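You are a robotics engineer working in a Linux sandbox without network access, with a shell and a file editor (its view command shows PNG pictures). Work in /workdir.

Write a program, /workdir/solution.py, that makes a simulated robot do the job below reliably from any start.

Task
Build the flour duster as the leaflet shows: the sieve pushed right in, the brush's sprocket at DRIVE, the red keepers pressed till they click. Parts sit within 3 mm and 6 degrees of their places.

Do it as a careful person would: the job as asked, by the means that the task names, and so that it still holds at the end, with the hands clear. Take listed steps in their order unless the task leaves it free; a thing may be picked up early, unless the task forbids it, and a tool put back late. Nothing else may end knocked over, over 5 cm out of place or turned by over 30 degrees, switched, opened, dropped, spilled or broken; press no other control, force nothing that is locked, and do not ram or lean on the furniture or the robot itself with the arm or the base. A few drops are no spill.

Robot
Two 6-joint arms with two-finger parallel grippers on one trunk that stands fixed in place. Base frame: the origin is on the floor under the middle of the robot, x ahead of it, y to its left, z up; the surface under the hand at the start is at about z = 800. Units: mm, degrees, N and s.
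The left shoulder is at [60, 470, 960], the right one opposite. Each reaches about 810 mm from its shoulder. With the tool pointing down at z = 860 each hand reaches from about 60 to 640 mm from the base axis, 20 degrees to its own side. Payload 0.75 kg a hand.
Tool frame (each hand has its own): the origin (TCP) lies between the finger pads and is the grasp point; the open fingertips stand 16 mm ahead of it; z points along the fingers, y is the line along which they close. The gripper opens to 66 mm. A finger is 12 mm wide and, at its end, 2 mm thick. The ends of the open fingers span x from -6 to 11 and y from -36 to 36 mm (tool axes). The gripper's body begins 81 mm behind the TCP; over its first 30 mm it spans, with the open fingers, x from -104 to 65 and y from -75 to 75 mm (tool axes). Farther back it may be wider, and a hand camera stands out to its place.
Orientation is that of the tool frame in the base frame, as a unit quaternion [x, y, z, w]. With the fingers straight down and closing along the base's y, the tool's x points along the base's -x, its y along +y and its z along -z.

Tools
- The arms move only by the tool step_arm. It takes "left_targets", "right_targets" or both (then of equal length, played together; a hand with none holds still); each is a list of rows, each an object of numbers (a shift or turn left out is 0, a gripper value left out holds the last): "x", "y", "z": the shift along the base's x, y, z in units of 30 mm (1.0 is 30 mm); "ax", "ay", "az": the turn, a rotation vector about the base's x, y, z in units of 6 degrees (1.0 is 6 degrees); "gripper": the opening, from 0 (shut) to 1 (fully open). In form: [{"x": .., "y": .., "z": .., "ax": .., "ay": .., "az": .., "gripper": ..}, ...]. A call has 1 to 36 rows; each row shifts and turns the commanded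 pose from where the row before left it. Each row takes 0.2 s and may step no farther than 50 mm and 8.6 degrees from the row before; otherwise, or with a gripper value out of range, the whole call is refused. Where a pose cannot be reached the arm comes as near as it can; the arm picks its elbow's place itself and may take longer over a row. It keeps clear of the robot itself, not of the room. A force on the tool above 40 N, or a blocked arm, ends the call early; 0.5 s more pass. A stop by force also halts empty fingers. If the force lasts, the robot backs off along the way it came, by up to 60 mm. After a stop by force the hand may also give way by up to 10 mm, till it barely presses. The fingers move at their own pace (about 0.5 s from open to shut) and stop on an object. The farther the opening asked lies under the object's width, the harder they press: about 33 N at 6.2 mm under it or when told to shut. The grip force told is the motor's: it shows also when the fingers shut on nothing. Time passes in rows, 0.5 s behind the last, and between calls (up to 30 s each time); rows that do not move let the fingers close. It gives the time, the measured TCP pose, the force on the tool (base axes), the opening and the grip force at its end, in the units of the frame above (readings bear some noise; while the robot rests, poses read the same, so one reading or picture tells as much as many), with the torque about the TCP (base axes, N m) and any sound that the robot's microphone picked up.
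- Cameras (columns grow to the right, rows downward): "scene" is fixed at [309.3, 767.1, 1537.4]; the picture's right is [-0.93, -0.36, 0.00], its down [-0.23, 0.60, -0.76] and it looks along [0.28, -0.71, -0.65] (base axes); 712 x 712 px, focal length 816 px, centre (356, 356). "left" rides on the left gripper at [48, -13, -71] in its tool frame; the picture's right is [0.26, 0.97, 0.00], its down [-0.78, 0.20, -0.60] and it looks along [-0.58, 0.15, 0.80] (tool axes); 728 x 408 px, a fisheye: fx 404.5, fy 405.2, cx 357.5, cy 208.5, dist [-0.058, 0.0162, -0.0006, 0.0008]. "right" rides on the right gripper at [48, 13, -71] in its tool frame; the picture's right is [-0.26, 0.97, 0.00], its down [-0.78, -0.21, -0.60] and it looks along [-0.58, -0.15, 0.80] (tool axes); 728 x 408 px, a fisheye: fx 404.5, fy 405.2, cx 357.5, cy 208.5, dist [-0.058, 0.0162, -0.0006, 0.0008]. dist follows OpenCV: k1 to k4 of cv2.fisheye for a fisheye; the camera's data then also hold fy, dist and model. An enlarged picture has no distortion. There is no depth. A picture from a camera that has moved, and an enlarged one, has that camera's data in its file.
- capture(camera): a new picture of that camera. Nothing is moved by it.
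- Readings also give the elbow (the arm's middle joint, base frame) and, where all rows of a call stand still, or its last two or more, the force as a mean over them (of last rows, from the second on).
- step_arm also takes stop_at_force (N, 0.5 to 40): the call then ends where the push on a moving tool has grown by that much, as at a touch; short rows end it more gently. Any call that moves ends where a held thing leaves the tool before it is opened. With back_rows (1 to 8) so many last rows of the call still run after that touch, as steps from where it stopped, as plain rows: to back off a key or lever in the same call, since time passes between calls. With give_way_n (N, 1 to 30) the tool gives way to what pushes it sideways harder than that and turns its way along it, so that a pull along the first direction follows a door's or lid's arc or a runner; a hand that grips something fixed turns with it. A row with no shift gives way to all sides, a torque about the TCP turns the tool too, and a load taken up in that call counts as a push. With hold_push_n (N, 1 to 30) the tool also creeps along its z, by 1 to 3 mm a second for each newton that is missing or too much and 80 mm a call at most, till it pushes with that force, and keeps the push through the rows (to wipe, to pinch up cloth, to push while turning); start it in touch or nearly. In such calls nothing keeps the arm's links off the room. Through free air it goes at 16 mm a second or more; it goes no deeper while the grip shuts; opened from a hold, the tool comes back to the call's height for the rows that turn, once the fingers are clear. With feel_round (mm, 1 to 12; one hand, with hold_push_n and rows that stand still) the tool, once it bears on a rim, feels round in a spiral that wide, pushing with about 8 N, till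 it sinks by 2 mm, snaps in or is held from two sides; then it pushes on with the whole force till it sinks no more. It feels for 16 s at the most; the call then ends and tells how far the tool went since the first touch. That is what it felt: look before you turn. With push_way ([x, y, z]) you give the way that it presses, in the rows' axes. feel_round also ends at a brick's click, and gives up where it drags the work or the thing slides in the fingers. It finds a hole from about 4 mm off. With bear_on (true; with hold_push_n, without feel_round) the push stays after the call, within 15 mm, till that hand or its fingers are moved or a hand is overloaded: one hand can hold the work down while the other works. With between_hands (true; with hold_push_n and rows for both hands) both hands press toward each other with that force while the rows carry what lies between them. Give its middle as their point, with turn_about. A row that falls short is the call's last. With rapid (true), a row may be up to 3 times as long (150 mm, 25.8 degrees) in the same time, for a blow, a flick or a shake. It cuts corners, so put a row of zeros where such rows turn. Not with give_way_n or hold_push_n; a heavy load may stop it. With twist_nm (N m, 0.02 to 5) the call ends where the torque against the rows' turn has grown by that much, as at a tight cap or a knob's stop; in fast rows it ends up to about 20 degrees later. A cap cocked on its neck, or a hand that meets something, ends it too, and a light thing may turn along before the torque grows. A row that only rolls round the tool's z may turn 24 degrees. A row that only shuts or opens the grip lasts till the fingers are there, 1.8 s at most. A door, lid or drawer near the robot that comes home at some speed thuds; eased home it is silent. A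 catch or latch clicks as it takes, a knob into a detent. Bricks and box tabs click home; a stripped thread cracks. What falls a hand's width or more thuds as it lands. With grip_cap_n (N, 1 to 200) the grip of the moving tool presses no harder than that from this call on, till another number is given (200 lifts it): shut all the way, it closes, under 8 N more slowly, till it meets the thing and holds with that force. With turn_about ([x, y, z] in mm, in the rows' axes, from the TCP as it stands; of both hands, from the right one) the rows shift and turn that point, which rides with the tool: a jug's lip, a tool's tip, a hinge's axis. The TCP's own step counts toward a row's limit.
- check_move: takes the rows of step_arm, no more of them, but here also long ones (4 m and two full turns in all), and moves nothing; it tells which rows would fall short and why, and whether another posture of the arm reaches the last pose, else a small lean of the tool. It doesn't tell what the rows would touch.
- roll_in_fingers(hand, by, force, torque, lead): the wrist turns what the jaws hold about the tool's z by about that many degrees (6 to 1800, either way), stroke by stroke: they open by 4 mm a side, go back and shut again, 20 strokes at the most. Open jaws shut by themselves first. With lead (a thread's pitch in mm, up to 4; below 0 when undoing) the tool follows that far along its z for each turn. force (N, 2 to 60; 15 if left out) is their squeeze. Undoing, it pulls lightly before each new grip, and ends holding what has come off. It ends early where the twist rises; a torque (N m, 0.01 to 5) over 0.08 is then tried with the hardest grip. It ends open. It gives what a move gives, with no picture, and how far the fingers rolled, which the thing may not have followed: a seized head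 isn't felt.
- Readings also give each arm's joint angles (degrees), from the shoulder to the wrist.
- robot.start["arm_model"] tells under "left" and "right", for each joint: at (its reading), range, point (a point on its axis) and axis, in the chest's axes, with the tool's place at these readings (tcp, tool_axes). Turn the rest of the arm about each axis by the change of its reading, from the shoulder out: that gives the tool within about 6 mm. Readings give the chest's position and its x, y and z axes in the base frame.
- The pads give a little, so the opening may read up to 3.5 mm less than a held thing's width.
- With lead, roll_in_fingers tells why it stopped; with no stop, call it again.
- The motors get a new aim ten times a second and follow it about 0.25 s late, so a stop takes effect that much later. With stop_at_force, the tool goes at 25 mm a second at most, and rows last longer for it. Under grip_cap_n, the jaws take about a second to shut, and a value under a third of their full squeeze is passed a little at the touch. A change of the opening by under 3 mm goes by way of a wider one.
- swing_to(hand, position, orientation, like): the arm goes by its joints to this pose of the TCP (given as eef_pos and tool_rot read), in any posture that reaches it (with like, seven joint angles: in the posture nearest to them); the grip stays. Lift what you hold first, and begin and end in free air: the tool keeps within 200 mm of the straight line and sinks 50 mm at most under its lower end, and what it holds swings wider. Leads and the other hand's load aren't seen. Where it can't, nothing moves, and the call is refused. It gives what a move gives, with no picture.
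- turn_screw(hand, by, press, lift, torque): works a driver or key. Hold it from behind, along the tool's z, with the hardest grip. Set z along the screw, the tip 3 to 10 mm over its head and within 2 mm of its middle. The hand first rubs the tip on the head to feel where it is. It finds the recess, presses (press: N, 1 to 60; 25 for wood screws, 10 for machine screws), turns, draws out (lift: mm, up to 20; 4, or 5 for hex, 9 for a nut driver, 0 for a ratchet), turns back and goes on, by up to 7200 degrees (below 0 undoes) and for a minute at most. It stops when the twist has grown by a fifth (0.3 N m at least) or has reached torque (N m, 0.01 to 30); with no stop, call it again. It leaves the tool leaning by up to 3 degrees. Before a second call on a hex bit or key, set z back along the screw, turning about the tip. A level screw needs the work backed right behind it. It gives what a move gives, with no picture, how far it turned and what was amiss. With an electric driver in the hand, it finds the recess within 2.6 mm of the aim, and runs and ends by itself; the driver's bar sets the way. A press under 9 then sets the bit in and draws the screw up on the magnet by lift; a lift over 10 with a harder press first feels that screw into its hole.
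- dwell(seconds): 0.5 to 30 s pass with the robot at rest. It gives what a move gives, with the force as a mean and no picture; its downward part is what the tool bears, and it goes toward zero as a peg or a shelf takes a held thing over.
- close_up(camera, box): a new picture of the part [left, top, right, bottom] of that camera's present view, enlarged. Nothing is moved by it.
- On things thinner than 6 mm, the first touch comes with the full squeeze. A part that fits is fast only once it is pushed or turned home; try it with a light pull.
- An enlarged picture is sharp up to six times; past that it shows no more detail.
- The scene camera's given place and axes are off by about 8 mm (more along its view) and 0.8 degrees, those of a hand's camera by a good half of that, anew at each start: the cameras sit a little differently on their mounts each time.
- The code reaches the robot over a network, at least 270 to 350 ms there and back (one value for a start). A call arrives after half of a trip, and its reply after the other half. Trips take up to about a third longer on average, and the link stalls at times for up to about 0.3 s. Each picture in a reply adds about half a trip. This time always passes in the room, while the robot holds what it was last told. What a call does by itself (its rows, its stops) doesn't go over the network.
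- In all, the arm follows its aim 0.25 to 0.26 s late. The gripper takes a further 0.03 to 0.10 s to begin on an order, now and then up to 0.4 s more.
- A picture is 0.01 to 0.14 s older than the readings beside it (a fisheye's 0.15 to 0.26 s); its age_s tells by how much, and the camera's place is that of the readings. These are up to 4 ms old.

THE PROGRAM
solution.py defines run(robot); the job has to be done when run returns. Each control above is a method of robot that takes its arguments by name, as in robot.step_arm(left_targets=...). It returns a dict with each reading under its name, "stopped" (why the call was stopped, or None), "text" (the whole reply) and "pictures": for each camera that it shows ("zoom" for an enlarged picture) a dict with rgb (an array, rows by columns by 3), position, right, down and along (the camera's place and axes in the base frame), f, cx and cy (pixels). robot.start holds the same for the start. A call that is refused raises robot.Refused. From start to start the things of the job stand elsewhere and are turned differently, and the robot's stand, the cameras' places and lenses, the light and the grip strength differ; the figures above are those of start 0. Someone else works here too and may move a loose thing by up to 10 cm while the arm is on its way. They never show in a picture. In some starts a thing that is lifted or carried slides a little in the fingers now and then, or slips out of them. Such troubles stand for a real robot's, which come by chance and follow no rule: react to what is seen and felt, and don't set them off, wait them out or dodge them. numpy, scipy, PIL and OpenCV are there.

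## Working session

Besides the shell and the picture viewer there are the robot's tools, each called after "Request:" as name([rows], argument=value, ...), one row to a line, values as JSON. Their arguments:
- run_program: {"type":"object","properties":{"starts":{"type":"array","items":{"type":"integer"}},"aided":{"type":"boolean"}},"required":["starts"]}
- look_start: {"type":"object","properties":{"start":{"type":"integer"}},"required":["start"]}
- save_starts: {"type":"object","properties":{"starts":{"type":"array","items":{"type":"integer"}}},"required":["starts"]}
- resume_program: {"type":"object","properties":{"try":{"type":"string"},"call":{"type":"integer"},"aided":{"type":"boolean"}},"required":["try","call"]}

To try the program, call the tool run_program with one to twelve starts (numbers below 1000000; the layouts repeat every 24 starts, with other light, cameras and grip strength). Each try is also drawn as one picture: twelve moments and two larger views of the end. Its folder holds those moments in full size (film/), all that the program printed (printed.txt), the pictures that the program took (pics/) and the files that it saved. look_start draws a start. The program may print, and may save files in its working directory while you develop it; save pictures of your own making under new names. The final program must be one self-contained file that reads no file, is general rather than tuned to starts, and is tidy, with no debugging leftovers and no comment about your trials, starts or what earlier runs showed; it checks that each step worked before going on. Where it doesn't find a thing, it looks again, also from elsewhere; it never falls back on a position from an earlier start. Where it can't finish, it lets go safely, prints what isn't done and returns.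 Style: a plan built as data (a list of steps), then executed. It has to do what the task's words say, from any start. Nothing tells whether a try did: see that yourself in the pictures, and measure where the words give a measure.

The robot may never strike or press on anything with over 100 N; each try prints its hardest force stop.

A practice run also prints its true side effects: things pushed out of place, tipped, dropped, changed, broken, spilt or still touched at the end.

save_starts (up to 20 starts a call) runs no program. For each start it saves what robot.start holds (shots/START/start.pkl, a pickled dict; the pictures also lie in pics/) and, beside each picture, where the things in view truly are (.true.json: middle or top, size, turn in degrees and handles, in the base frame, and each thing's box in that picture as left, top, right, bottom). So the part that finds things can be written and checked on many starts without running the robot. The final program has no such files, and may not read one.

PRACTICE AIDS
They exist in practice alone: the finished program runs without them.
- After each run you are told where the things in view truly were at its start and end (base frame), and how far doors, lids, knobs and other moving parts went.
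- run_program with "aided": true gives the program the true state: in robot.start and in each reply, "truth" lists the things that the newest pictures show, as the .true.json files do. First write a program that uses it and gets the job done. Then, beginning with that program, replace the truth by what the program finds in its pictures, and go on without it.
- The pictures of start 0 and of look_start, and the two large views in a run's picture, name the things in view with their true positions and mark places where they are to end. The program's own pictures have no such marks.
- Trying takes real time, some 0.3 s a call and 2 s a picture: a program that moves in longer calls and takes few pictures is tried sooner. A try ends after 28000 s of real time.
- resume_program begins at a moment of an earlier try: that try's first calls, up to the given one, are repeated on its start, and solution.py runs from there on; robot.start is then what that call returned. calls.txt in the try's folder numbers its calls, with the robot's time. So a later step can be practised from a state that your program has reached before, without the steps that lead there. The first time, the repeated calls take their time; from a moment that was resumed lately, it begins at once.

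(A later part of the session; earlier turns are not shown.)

```bash
cd /workdir; ls; ls dev src; wc -l src/*; cat dev/stub.sh; cat dev/hooks.py
```

```text
dev
mont.py
ov.py
pics
runs
shots
solution.py
src
start0
v
dev:
D_cal.pkl
D_finger.pkl
D_hzoom_bearing.pkl
D_hzoom_drawer.pkl
D_hzoom_dusterlid.pkl
D_hzoom_keeper.pkl
D_hzoom_roller.pkl
D_hzoom_trough.pkl
D_park.pkl
D_szoom_bearing.pkl
D_szoom_drawer.pkl
D_szoom_dusterlid.pkl
D_szoom_keeper.pkl
D_szoom_roller.pkl
D_szoom_trough.pkl
V_bearing.pkl
V_keeper.pkl
__pycache__
base.py
build.py
cad.py
calposes.pkl
data.py
dig.sh
ed.py
fp.py
hooks.py
layouts.pkl
lid.txt
mj.py
mv.py
nu.py
off.py
parts.py
rows.py
shapes.py
solution_038.py
solution_040.py
solution_043.py
src_038
stub.sh
t1.py
t10.py
t103.py
t103b.py
t11.py
t115.py
t12.py
t13.py
t14.py
t15.py
t16.py
t17.py
t18.py
t19.py
t2.py
t20.py
t21.py
t22.py
t23.py
t24.py
t25.py
t26.py
t27.py
t28.py
t29.py
t3.py
t30.py
t31.py
t32.py
t33.py
t34.py
t35.py
t36.py
t37.py
t38.py
t4.py
t40.py
t41.py
t42.py
t43.py
t44.py
t45.py
t46.py
t5.py
t6.py
t7.py
t8.py
t9.py
timer.py
troute.py
tviews.pkl
util.py
why.py
x1.py
x2.py

src:
a_geometry.py
b_models.py
c_vision.py
d_arm.py
e_world.py
f_skills.py
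g_main.py
head.txt
   210 src/a_geometry.py
   133 src/b_models.py
   337 src/c_vision.py
   241 src/d_arm.py
   373 src/e_world.py
   709 src/f_skills.py
    50 src/g_main.py
     6 src/head.txt
  2059 total
#!/bin/bash
# usage: stub.sh 'args to hooks.main'
cat > /workdir/solution.py <<EOT
import sys
sys.path.insert(0,'/workdir/dev')
import hooks
def run(robot): hooks.main(robot,$1)
EOT
"""dev harness: logging, checkpoints, resume. solution.py = `from hooks import run` + settings"""
import os
os.environ['OMP_NUM_THREADS']=os.environ['OPENBLAS_NUM_THREADS']='1'
import sys,pickle,time,traceback,shutil,io,glob,builtins
if not os.path.exists('src'): shutil.copytree('/workdir/src','src',ignore=shutil.ignore_patterns('__pycache__'))
sys.path.insert(0,os.path.abspath('src'))
import g_main,f_skills,e_world,d_arm,c_vision,b_models
from g_main import *
cv2.setNumThreads(1)
np.set_printoptions(precision=1,suppress=True,linewidth=200)
LOG=open('trace.txt','w',buffering=1);S=type('S',(),{})();S.n=0;S.t=0;S.truth=[];S.pic=0;S.last=None
def say(*a): print('[%d %.0fs]'%(S.n,S.t),*a,file=LOG)
NAMES={id(v):k for k,v in vars(b_models).items() if isinstance(v,(Part,Solid))}
NAMES.update({id(v.solid):k+'.solid' for k,v in vars(b_models).items() if isinstance(v,Part)})
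class Robot:
    def __init__(s,r): s.r=r;s.start=r.start;s.Refused=r.Refused;s.f=open('moves.pkl','wb')
    def __getattr__(s,name):
        def call(**k):
            r=getattr(s.r,name)(**k);S.n+=1;S.t=r.get('time_s',S.t)
            if 'pictures' in r and r.get('truth') is not None and r['pictures']: S.truth=r['truth']
            if r.get('stopped'): say('STOPPED',r['stopped'])
            if r.get('heard'): say('SOUND',r['heard'])
            for q in r:
                if 'reach' in q: say('OUT OF REACH',r[q])
            pickle.dump((S.n,name,k,{a:b for a,b in r.items() if a!='pictures'}),s.f);s.f.flush()
            return r
        return call
def vec(T): return np.r_[T[:3,3],rotvec(T)]
def where(T): return '(%.1f %.1f %.1f y%.1f t%.1f)'%(*(T[:3,3]-(0,0,800)),heading(T[:,0]),angle_between(T[:3,2],Z))
TN={'trough':'trough','sieve':'drawer','bearing':'shaft bearing','keeper':'keeper','brush':'roller','lid':'duster lid'}
OFF={'trough':(0,0,44),'brush':(5,0,0),'sieve':(0,0,7),'lid':(0,0,16)}
def err(name,part,T):
    c=apply(T,OFF.get(name,part.solid.middle));ts=[t for t in S.truth if t['name'].endswith(TN[name])]
    if not ts: return ''
    t=min(ts,key=lambda t:norm(t['centre']-c));per=360/len(part.twins)
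    return 'err %s y%.0f tilt %s'%(c-t['centre'],(heading(T[:,0])-t['yaw']+per/2)%per-per/2,t.get('tilt'))
def shot(picture,items,tag):
    S.pic+=1;os.makedirs('fits',exist_ok=True);im=picture.rgb[:,:,::-1].copy()
    for solid,T in items:
        for a in outline(solid,picture,T,500)[1]: cv2.circle(im,tuple(np.round((a-.5)*8).astype(int)),7,(255,255,0),-1,cv2.LINE_AA,3)
    name='fits/%03d_%s'%(S.n,tag);cv2.imwrite(name+'.jpg',im,[1,88])
    pickle.dump(dict(rgb=cv2.imencode('.png',picture.rgb)[1],camera=picture.camera,focal=picture.focal,centre=picture.centre,fisheye=picture.fisheye,covered=cv2.imencode('.png',picture.covered)[1],
        hiders=[(NAMES.get(id(s)) or 'FINGERS[%d]'%FINGERS.index(s),T) for s,T in picture.hiders],items=[(NAMES[id(s)],T) for s,T in items]),open(name+'.pkl','wb'))
def wrap_(cls,name,after=None,before=None):
    if not hasattr(cls,name): return
    f=getattr(cls,name)
    def g(*a,**k):
        if before: before(*a,**k)
        t=time.process_time();r=f(*a,**k)
        if after: S.dt=time.process_time()-t;after(r,*a,**k)
        return r
    setattr(cls,name,g)
def keep(r,*a,**k): S.last=r
wrap_(World,'picture',keep)
def seen(tag):
    def f(r,job,thing,cam,*a,**k):
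        say(tag,thing.name,cam.name,'%.2f'%r[0],where(r[1]),err(thing.name,thing.part,r[1]),'%.1fs'%S.dt);shot(S.last,[(thing.part.solid,r[1])],tag+'_'+thing.name)
    return f
wrap_(World,'spot',seen('spot'))
def ff(r,solid,picture,T0,*a,**k):
    thing=sys._getframe(2).f_locals['thing']
    say('refine',thing.name,'edges %.2f rating %.2f'%(r[1],rating(thing.part,picture,r[0],r[1])),where(r[0]),'moved %.1f %.1f'%gap(T0,thing.part.tidy(r[0])),err(thing.name,thing.part,r[0]));shot(picture,[(solid,r[0])],'refine_'+thing.name)
wrap_(f_skills,'free_fit',ff)
wrap_(World,'calibrate',lambda r,job,s:say('calib %.2f'%r,job.left.offsets,job.right.offsets,where(job.trough.pose),'%.1fs'%S.dt))
wrap_(World,'find_parts',lambda r,job:say('ROOM',where(job.room)))
wrap_(World,'align_camera',lambda r,job,arm:say('fix',arm.name,vec(arm.fix)))
def hb(job,arm,*a,**k): S.hold=arm.hold
def ha(r,job,arm,*a,**k):
    say('hold',arm.load.name,r,'%.2f'%S.best,'w%.1f'%arm.width,'moved',np.r_[apply(arm.hold@inverse(S.hold),PAD)-PAD,rotvec(arm.hold@inverse(S.hold))],err(arm.load.name,arm.load.part,arm.load.pose));shot(S.last,[arm.load.solid],'hold_'+arm.load.name)
wrap_(Builder,'measure_hold',ha,hb)
def cf(r,*a,**k): S.best=r[1]
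wrap_(f_skills,'close_fit',cf)
wrap_(Builder,'inspect',None)
_bo=f_skills.best_of
def bo(x):
    S.best=0;x=list(x);r=_bo(x);S.best=max(S.best,r[1]);return r
def bo(x):
    old=getattr(S,'best',0);r=_bo(x);S.best=r[1] if sys._getframe(1).f_code.co_name!='measure_hold' else max(old,r[1]);return r
f_skills.best_of=bo
def lb(job,*a,**k): S.tr=job.trough.pose
def la(r,job,cam,thing,*a,**k):
    at=pose(job.trough.pose[:3,:3],thing.middle)
    say('trough by',cam.name,'%.2f'%S.best,'moved',vec(inverse(at)@job.trough.pose@inverse(S.tr)@at),where(job.trough.pose),err('trough',TROUGH,job.trough.pose))
    h=r.hiders;r.hiders=h[:-1]+[thing.solid];shot(r,[job.trough.solid],'lineup');r.hiders=h
wrap_(Builder,'view_of_trough',la,lb)
def ia(r,job,thing,f,cam):
    say('INSPECT',thing.name,cam.name,'%.2f'%S.best,vec(inverse(job.trough.pose@thing.seat)@thing.pose),err(thing.name,thing.part,thing.pose));shot(S.last,[thing.solid],'inspect')
wrap_(Builder,'inspect',ia)
wrap_(Builder,'misfit',lambda r,job,t,f,T:say('  MISFIT',np.array(r),vec(inverse(t.seat)@T)))
wrap_(Builder,'enter',None,lambda job,arm,*a:say('  fused',err(arm.load.name,arm.load.part,arm.tcp@arm.hold),'trough',err('trough',TROUGH,job.trough.pose)))
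wrap_(Builder,'sighting',lambda r,*a:say('  ray',r.ray.round(2).tolist()))
def sb(arm,*a,**k): S.n0=S.n
wrap_(Arm,'reach',lambda r,arm,T,*a,**k:S.n>S.n0 and say('  reach',S.n-S.n0,arm.miss(T)@T[:3,:3],a),sb)
wrap_(Arm,'home_in',lambda r,arm,T,way,axes,*a,**k:say('  home_in',r,S.n-S.n0,arm.miss(T)@axes,rotvec(T@inverse(arm.tcp))),sb)
wrap_(Builder,'leave',None,lambda job,arm,f,tw:arm.load.part in LAID and say('  LEAVE',arm.load.name,-arm.miss(job.tool_at(arm,f,tw,(0,0,0)))@job.trough.pose[:3,:3]))
wrap_(World,'gets_past',lambda r,*a:r or say('  NOT PAST %.1fs'%S.dt))
wrap_(Builder,'centre_brush',None,lambda *a:say('CENTRE BRUSH'))
wrap_(Builder,'free_up',None,lambda job,t:say('FREE UP',t.name))
wrap_(Builder,'press_again',None,lambda *a:say('PRESS AGAIN'))
wrap_(Arm,'feel_in',lambda r,arm,*a,**k:say('  FEEL',[l for l in arm.reply['text'].split('\n') if not l.startswith(('left','right','chest','time'))]))
def fa(r,arm,path,*a,**k):
    if k.get('pressing'): say('  push lag',path[-1][:3,3]-arm.tcp[:3,3],'F',arm.reply[arm.name+'_contact_force'],'w',arm.width)
wrap_(Arm,'follow',fa)
def tk(job,thing,arm,g): say('take',thing.name,arm.name,'w%.0f'%g.width,'pad',apply(g.pose,PAD),'tilt %.0f'%angle_between((thing.pose@g.pose)[:3,2],-Z),'q',arm.backward(thing.pose@g.pose).round())
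wrap_(Builder,'take',lambda r,job,thing,arm,g:say('  took w',arm.width),tk)
wrap_(Builder,'set_down',None,lambda job,arm,T:say('set_down',arm.load.name,where(T),'q',arm.backward(T@inverse(arm.hold)).round()))
wrap_(Builder,'move_aside',lambda r,*a:say('move_aside %.1fs'%S.dt))
wrap_(Builder,'stroke',lambda r,job,path:say('stroke',len(r.goal),'of',len(path),'to',where(r.goal[-1]),'goal',where(path[-1])))
wrap_(Builder,'line_up',None,lambda job,arm,f,tw:say('insert',arm.load.name,'q',arm.backward(job.trough.pose@f.seat@tw@inverse(arm.hold)).round()))
class Pk(pickle.Pickler):
    def persistent_id(s,o):
        if isinstance(o,Robot): return 'robot'
        if o is FITTINGS: return 'FITTINGS'
        if isinstance(o,Fitting): return 'FITTINGS[%d]'%[id(f) for f in FITTINGS].index(id(o))
        if isinstance(o,Picture): return ('lens',o.camera,dict(rgb=np.zeros((*o.size[::-1],3),np.uint8)[:0].tolist(),size=o.size,f=o.focal[0],fy=o.focal[1],cx=o.centre[0],cy=o.centre[1],dist=o.fisheye,model='fisheye' if o.fisheye is not None else None))
        return NAMES.get(id(o)) if isinstance(o,(Part,Solid)) else None
class Un(pickle.Unpickler):
    def persistent_load(s,k):
        if k=='robot': return S.robot
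        if k[0]=='lens': return Picture({**k[2],'rgb':np.zeros((*k[2]['size'][::-1],3),np.uint8)},k[1])
        return eval(k)
def checkpoint(job,i): Pk(open('ck_%d.pkl'%i,'wb')).dump((job,S.n));say('== step',i,PLAN[i][0] if i<len(PLAN) else 'end')
def printed(*a):
    if sys.exc_info()[0] not in (None,Setback): say('Error',traceback.format_exc())
    say('PRINT',*a)
    if not S.quiet: builtins.print(*a)
g_main.print=f_skills.print=e_world.print=printed
def main(robot,resume=None,upto=99,extra=None,quiet=False,begin=None,tries=6):
    S.robot=robot=Robot(robot);i0=0;S.quiet=quiet
    try:
        if resume:
            d,i0=resume;job,S.n=Un(open('/workdir/runs/%s/ck_%d.pkl'%(d,i0),'rb')).load()
        else: job=Builder(robot,FITTINGS)
        if begin: begin(job)
        for i,(name,step) in list(enumerate(PLAN))[i0:upto]:
            checkpoint(job,i)
            if not carry_out(job,name,step,tries):
                printed('Not done:',name)
                if hasattr(job,'give_up'): job.give_up()
                break
        else: checkpoint(job,i+1) if upto>i0 else 0
        if extra: extra(job)
    except Exception:
        say(traceback.format_exc());print(traceback.format_exc()[-500:])
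    say('cpu %.0f'%time.process_time())
def forced_drops(table):
    """dev: let go of a part at its hover pose, once, to practise the recovery"""
    start=int(os.getcwd().split('start')[-1]);todo=[table[start]] if start in table else []
    def after(r,job,arm,f,tw):
        if todo and arm.load.name==todo[0][0]:
            say('FORCED DROP',todo[0]);off=todo.pop()[1]
            if any(off): arm.go(shift(*job.trough.pose[:3,:3]@off)@arm.tcp)
            arm.jaws(arm.width+14);arm.go(shift(z=25)@arm.tcp);arm.jaws(0);arm.go(shift(z=-25)@arm.tcp);raise Setback('forced drop')
    return lambda job: wrap_(Builder,'line_up',after)
def wrong_views(table):
    """dev: spoil the n-th sighting of the trough"""
    start=int(os.getcwd().split('start')[-1]);n=[0];f=World.spot
    def spot(job,thing,*a):
        s,T=f(job,thing,*a)
        if sys._getframe(1).f_code.co_name=='note':
            n[0]+=1
            if n[0] in table[start]: say('SPOILT');T=shift(7,-3,0.5)@T
        return s,T
    World.spot=spot
```

```bash
cd /workdir; cat src/head.txt src/a_geometry.py src/b_models.py
```

```text
"""Builds the flour duster: sieve, bearings, brush, keepers and lid go into the trough, in this order.

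The parts are found by laying models of their shapes on the pictures. The arms and cameras are first measured
against the trough, which is then slid to where both hands reach it. Each part is looked at in the fingers, lined up,
put in and looked at again. The plan is the list PLAN at the end of this file.
"""
import collections
import contextlib
import itertools
import re

import cv2
import numpy as np
from scipy.optimize import least_squares
from scipy.spatial import ConvexHull
from scipy.spatial.transform import Rotation

# ---------------------------------------------------------------- geometry

X, Y, Z = np.eye(3)
TABLE = 800.0


def rot(vector):
    return cv2.Rodrigues(np.radians(np.asarray(vector, float)))[0]


def rotvec(matrix):
    return Rotation.from_matrix(matrix[:3, :3]).as_rotvec(degrees=True)


def pose(rotation=None, place=(0, 0, 0)):
    T = np.eye(4)
    if rotation is not None:
        T[:3, :3] = rotation
    T[:3, 3] = place
    return T


def shift(x=0.0, y=0.0, z=0.0):
    return pose(None, (x, y, z))


def turn(axis, angle):
    return pose(rot(axis * angle))


def flat(x, y, z, yaw):
    return pose(rot(Z * yaw), (x, y, z))


def levelled(T):
    return flat(T[0, 3], T[1, 3], TABLE, heading(T[:, 0]))


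def inverse(T):
    return pose(T[:3, :3].T, -T[:3, :3].T @ T[:3, 3])


def apply(T, points):
    return np.asarray(points, float) @ T[:3, :3].T + T[:3, 3]


def nudge(T, step):
    """T moved by a shift and a rotation vector given in its own axes."""
    return T @ pose(rot(step[3:]), step[:3])


def gap(A, B):
    """Distance (mm) and angle (degrees) between two poses."""
    return norm(A[:3, 3] - B[:3, 3]), norm(rotvec(A[:3, :3].T @ B[:3, :3]))


def blend(A, B, t):
    return pose(A[:3, :3] @ rot(t * rotvec(A[:3, :3].T @ B[:3, :3])), (1 - t) * A[:3, 3] + t * B[:3, 3])


def norm(vector):
    return float(np.linalg.norm(vector))


def unit(vectors):
    vectors = np.asarray(vectors, float)
    return vectors / (np.linalg.norm(vectors, axis=-1, keepdims=True) + 1e-12)


def angle_between(a, b):
    return float(np.degrees(np.arccos(np.clip(unit(a) @ unit(b), -1, 1))))


def heading(vector):
    return float(np.degrees(np.arctan2(vector[1], vector[0])))


def first(entry):
    return entry[0]


def wrap(angle):
    return (angle + 180) % 360 - 180


# ---------------------------------------------------------------- solids


def box(x0, x1, y0, y1, z0, z1):
    return np.array(list(itertools.product((x0, x1), (y0, y1), (z0, z1))), float)


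def bevelled(bevel, *limits):
    corners = box(*limits)
    inward = np.sign(corners.mean(0) - corners) * bevel
    return np.vstack([corners + inward * (1 - axis) for axis in np.eye(3)])


def prism(axis, start, end, outline):
    """A convex outline in the other two axes, drawn out along one axis."""
    return np.array([np.insert(np.array(p, float), axis, at) for at in (start, end) for p in outline])


def rod(x0, x1, radius, sides=20):
    angles = np.arange(sides) * 2 * np.pi / sides
    return prism(0, x0, x1, radius * np.stack([np.cos(angles), np.sin(angles)], 1))


def mirrored(pieces, *axes):
    for axis in axes:
        pieces = pieces + [p * (1 - 2 * axis) for p in pieces]
    return pieces


class Solid:
    """A union of convex pieces, with points sampled along its edges."""

    def __init__(self, pieces, colours=None, step=2.0):
        self.pieces = pieces
        self.colours = colours if isinstance(colours, list) else [colours] * len(pieces)
        self.corners = np.vstack(pieces)
        self.low, self.high = self.corners.min(0), self.corners.max(0)
        self.middle = (self.low + self.high) / 2
        self.radius = np.linalg.norm(self.corners - self.middle, axis=1).max()
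        faces, samples, first = [], [], 0
        for index, piece in enumerate(pieces):
            planes = ConvexHull(piece).equations
            planes = planes[np.unique(planes.round(4) + 0.0, axis=0, return_index=True)[1]]
            faces.append(planes)
            on = np.abs(piece @ planes[:, :3].T + planes[:, 3]) < 1e-4
            for i, j in itertools.combinations(range(len(piece)), 2):
                shared = np.flatnonzero(on[i] & on[j])
                if len(shared) > 1:
                    count = norm(piece[i] - piece[j]) / step
                    count = int(min(count, 8 + count / 2) + (0.618 * (i + j)) % 1)
                    samples += [(first + i, first + j, index, (k + 0.5) / count, *planes[shared[:2], :3].ravel())
                                for k in range(count)]
            first += len(piece)
        most = max(map(len, faces))
        self.planes = np.array([np.vstack([f] + [f[:1]] * (most - len(f))) for f in faces])
        samples = np.array(samples)
        a, b = self.corners[samples[:, 0].astype(int)], self.corners[samples[:, 1].astype(int)]
        points, along = a + (b - a) * samples[:, 3:4], unit(b - a)
        side = unit(np.cross(along, (0.31, 0.53, 0.79)))
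        filled = np.mean([self.depth(points + 0.1 * (side * np.cos(w) + np.cross(along, side) * np.sin(w))) > -1e-6
                          for w in np.arange(36) * np.pi / 18], 0)
        self.sharp = (samples[:, 4:7] * samples[:, 7:10]).sum(1) < 0.9
        self.samples, self.points, self.along = samples, points, along
        self.only(lambda _: np.where(self.sharp, np.abs(filled - 0.5) > 0.04, True) & (filled < 0.9))
        self.skin = np.vstack([self.corners, self.points[::max(1, int(2.5 / step))]])

    def only(self, test):
        """Keeps the edge points that pass the test."""
        keep = test(self.points)
        self.samples, self.points, self.along, self.sharp = (
            values[keep] for values in (self.samples, self.points, self.along, self.sharp))
        self.normals = self.samples[:, 4:].reshape(-1, 2, 3)
        self.owner = self.samples[:, 2].astype(int)
        return self

    def depth(self, points):
        """How deep points lie in the solid; below zero outside."""
        return -(np.tensordot(points, self.planes[..., :3], (1, 2)) + self.planes[..., 3]).max(2).min(1)

    def hides(self, points, eye, grown=-0.05):
        start = np.tensordot(points, self.planes[..., :3], (1, 2)) + self.planes[..., 3] - grown
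        rate = self.planes[..., :3] @ eye + self.planes[..., 3] - grown - start
        at = -start / np.where(np.abs(rate) < 1e-9, 1e-9, rate)
        enter, leave = np.where(rate < 0, at, 0).max(2), np.where(rate >= 0, at, 1).min(2)
        return (np.maximum(enter, 0) < np.minimum(leave, 1)).any(1)

    def edges_seen(self, eye, most, among=True):
        """The numbers of so many edge points, at the most, that are seen from a place."""
        facing = np.einsum('nfj,nj->nf', self.normals, eye - self.points) > 0
        seen = thinned(np.flatnonzero(np.where(self.sharp, facing.any(1), facing[:, 0] != facing[:, 1]) & among), most)
        return seen[~self.hides(self.points[seen], eye)]


def thinned(values, most):
    return values[np.linspace(0, len(values) - 1, min(most, len(values))).astype(int)]


def clearance(these, those, enough=20.0):
    """The least gap between two lists of (solid, pose), as far as it is under enough."""
    least = enough
    for one, other in itertools.product(these, those):
        if norm(apply(one[1], one[0].middle) - apply(other[1], other[0].middle)) < one[0].radius + other[0].radius + least:
            for (solid, T), (skin, S) in ((one, other), (other, one)):
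                points = apply(inverse(T) @ S, skin.skin)
                points = points[((points > solid.low - least) & (points < solid.high + least)).all(1)]
                if len(points):
                    least = min(least, -solid.depth(points).max())
                if least < -2:
                    return least
    return least


def corners_of(solids):
    return np.vstack([apply(T, solid.corners) for solid, T in solids])
from a_geometry import *
# ---------------------------------------------------------------- the hand and the parts

Grip = collections.namedtuple('Grip', 'pose width opening cost')
PAD, TIP = np.array([2.2, 0, 11]), np.array([2.2, 0, 16])
WIDE = 66.0

WEDGE = np.vstack([box(-2.83, 7.2, 0, 1.53, 16, 16), box(-20.1, 16.06, 4.99, 22.94, -30, -30)])[::2]
KNUCKLE = np.vstack([WEDGE[4:], box(-31, 25, 6, 26, -76, -53)])
FINGERS = [Solid([WEDGE * (1, side, 1), KNUCKLE * (1, side, 1)], step=3) for side in (1, -1)]
PALM = Solid([box(-104, 65, -75, 75, -200, -81), box(-35, 35, -75, 75, -81, -76), box(32, 60, -32, 32, -81, -68)], step=12)
SLIM_PALM = Solid([box(-36, 36, -75, 75, -110, -30), box(-104, 0, -28, 28, -160, -85), box(0, 65, -30, 30, -105, -68),
                   rod(-240, -110, 36, 8)[:, ::-1]], step=12)
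FOREARM = Solid([box(-50, 50, -50, 50, -300, 50)], step=15)
FINGER_EDGES = Solid(mirrored([WEDGE + (0, WIDE / 2, 0)], Y), step=1).only(lambda points: points[:, 2] > -24)
BOARD = Solid([box(-131, 131, -131, 131, 0, 8)], step=8)
BOARD_WITH_RESTS = Solid([box(-131, 131, -131, 131, 0, 36)], step=8)
LEFT_BOARD = (390, 857, 0)
STORES = Solid([box(377, 690, 1113, 1357, 0, 243), box(250, 377, 1097, 1197, 0, 70)], step=30)


def hand_at(T, opening):
    return [(FINGERS[0], T @ shift(y=opening / 2)), (FINGERS[1], T @ shift(y=-opening / 2)), (PALM, T)]


def slimmed(solids):
    """The same solids with the hand's body as it is, not with the room round it."""
    return [(SLIM_PALM if solid is PALM else solid, T) for solid, T in solids]


def grips(places, closing, width, tilts, cost=0.0, down=-Z, spare=16):
    """Tool poses in a part's frame: the pads at a place, tilted about the line along which they close."""
    found = []
    for place, y, tilt in itertools.product(places, (closing, -closing), tilts):
        z = rot(closing * tilt) @ down
        R = np.array([np.cross(y, z), y, z]).T
        found.append(Grip(pose(R, place - R @ PAD), width, min(width + spare, WIDE), cost))
    return found


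def turns(rests, step, upto=360):
    return [rot(Z * yaw) @ R for R in rests for yaw in np.arange(0, upto, step)]


class Part:
    """A kind of part: its shape and look, how it can lie and how it can be gripped."""

    def __init__(self, pieces, colours, area, rotations, grips, step=2.0, twins=(), lookalikes=(), rests=(), round_=False):
        self.solid = Solid(pieces, colours, step)
        self.colour = next((c for c in self.solid.colours if c), None)
        self.coloured = {colour: [p for p, c in zip(pieces, self.solid.colours) if c == colour]
                         for colour in self.solid.colours if colour}
        self.area, self.rotations, self.grips, self.round = area, rotations, grips, round_
        self.twins = [np.eye(4), *twins]
        self.lookalikes = [pose(R, self.solid.middle - R @ self.solid.middle) for R in lookalikes]
        self.rests = [np.eye(3), *rests]

    def tidy(self, T):
        """The same pose without the roll that a round part does not show."""
        if not self.round:
            return T
        side = unit(np.cross(Z, T[:3, 0]))
        return pose(np.array([T[:3, 0], side, np.cross(T[:3, 0], side)]).T, T[:3, 3])


def slider(top):
    """The flanges and core that bearings and keepers share, chamfered at the foot."""
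    flange = prism(1, -16, 16, [(7.6, 0), (5.7, 0), (4.4, 1.3), (4.4, top), (7.6, top)])
    core = prism(0, -4.4, 4.4, [(side * y, z) for side in (1, -1) for y, z in ((10.3, 0), (11.6, 1.3), (11.6, top))])
    return mirrored([flange], X) + [core]


UPRIGHT, HALF_TURN = np.eye(3), turn(Z, 180)
LYING = [rot(Y * 90), rot(X * 90)]
ANY_WAY = (turns([UPRIGHT, rot(X * 180)] + [rot(axis * 20) for axis in (X, -X, Y, -Y)], 15, 180) + turns(LYING, 15))
ALL_ROUND = np.arange(-180, 180, 7.5)
ASLANT = [tilt for tilt in ALL_ROUND if 29 < abs(tilt) % 180 < 151]
FROM_ABOVE = np.arange(-52.5, 53, 7.5)

TROUGH = Part(
    mirrored([box(90, 98, 12, 31, 42.3, 88)], X, Y)
    + mirrored([box(88, 120, -60, 60, 5, 10), box(90, 98, -31, 31, 10, 42.3), box(85, 90, -28, 28, 27.4, 29.8),
                box(85, 90, -28, 28, 33.2, 34.8), prism(2, 24.7, 36.2, [(90, -31), (98, -31), (98, -52), (94, -52)])], X)
    + [box(-90, 90, 28, 31, 22.7, 88), box(-90, 90, -31, -28, 37, 88),
       prism(0, -90, 90, [(-28, 27), (-28, 29.8), (-37, 29.8), (-52.5, 26.3), (-52, 23.5)])],
    None, 0, turns([UPRIGHT], 6),
    grips([(x, 0, 79) for x in (-40, 0, 40)], Y, 62, FROM_ABOVE)
    + grips([(x, y, 79) for x in (-35, 0, 35) for y in (-29.5, 29.5)], Y, 3, FROM_ABOVE, 2, spare=20)
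    + grips([(x, y, 79) for x in (-66, 66) for y in (-29.5, 29.5)], Y, 3, FROM_ABOVE, 3, spare=20)
    + grips([(x, y, 79) for x in (-94, 94) for y in (-20, 20)], X, 8, FROM_ABOVE, 4),
    lookalikes=[rot(Z * 180)])

SIEVE = Part(
    [prism(2, 0.5, 3.2, [(side * x, y) for side in (1, -1) for x, y in ((89, -7.3), (89, 47.5), (86, 51.3))]),
     box(-85.8, 85.8, -10.3, -7.3, 0.5, 11.9), box(-15.8, 15.8, -51.2, -10.3, 1.1, 12.6)],
    [None, None, 'blue'], 1600, turns([UPRIGHT], 7.5),
    grips([(0, y, 9) for y in (-38, -28)], X, 32, FROM_ABOVE)
    + grips([(x, -8.8, 12) for x in (-72, -45, 45, 72)], Y, 3, FROM_ABOVE, 8, spare=14))

BEARING = Part(
    slider(10) + mirrored([box(4.4, 7.6, 6.46, 16, 10, 18.2)], X, Y)
    + mirrored([prism(0, -4.4, 4.4, [(4.33, 10), (11.6, 10), (11.6, 18.2), (6.33, 18.2), (4.33, 15.5)])], Y),
    'white', 550, ANY_WAY,
    grips([(0, 0, 7.5)], X, 15.2, ALL_ROUND) + grips([(0, 0, 9.3)], X, 15.2, ALL_ROUND, 1)
    + grips([(0, 0, 9.3)], Y, 32, ASLANT, 2) + grips([(-7, 0, 9.3), (7, 0, 9.3)], Y, 32, ASLANT, 7)
    + grips([(0, 0, 15)], X, 15.2, FROM_ABOVE, 7) + grips([(0, 0, 15)], Y, 32, FROM_ABOVE, 7),
    1.0, [HALF_TURN], [rot(X * 180), rot(Y * 180)], LYING)

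KEEPER = Part(
    slider(27), 'red', 900, ANY_WAY,
    grips([(0, 0, 22.5)], X, 15.2, FROM_ABOVE) + grips([(0, 0, 13.5)], X, 15.2, ALL_ROUND, 1)
    + grips([(0, 0, 13.5)], Y, 32, ASLANT, 2) + grips([(-7, 0, 13.5), (7, 0, 13.5)], Y, 32, ASLANT, 7)
    + grips([(0, 0, 19)], Y, 32, FROM_ABOVE, 7),
    1.0, [HALF_TURN], [rot(X * 180), rot(X * 90), rot(X * -90)], LYING)

BRUSH = Part(
    [rod(-70, 70, 20.6), rod(-84.1, 84.1, 7), rod(-106.8, 116.2, 4), rod(107.5, 111, 17)],
    ['tan', None, None, 'gold'], 5700, turns([UPRIGHT], 7.5),
    [grip for roll in (0, -20, 20, -40, 40)
     for grip in grips([(0, 0, 0)], rot(X * roll) @ Y, 41.2, FROM_ABOVE, abs(roll) / 10, rot(X * roll) @ -Z, 20)],
    lookalikes=[rot(Z * 180)], round_=True)

SPROCKET_GRIPS = grips([(109.3, 0, 1)], Y, 34, FROM_ABOVE, spare=14)

LID = Part(
    [box(-99, 99, -32, 32, 8, 11), bevelled(1.5, -27, 27, -6.8, 6.8, 10, 32),
     np.vstack([box(-85.6, 85.6, -27.4, 27.4, 2.4, 8), box(-83.2, 83.2, -25, 25, 0, 0)[::2]])],
    'blue', 10000, turns([UPRIGHT], 7.5, 180),
    grips([(0, 0, 19.5)], Y, 13.6, FROM_ABOVE, spare=20) + grips([(x, 0, 20) for x in (-16, 16)], Y, 13.6, FROM_ABOVE, 2)
    + grips([(0, 0, 19.5)], X, 54, FROM_ABOVE, 2) + grips([(0, 0, 22)], X, 54, FROM_ABOVE, 4),
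    twins=[HALF_TURN])

SMALL, LAID = (BEARING, KEEPER), (BRUSH, LID)
```

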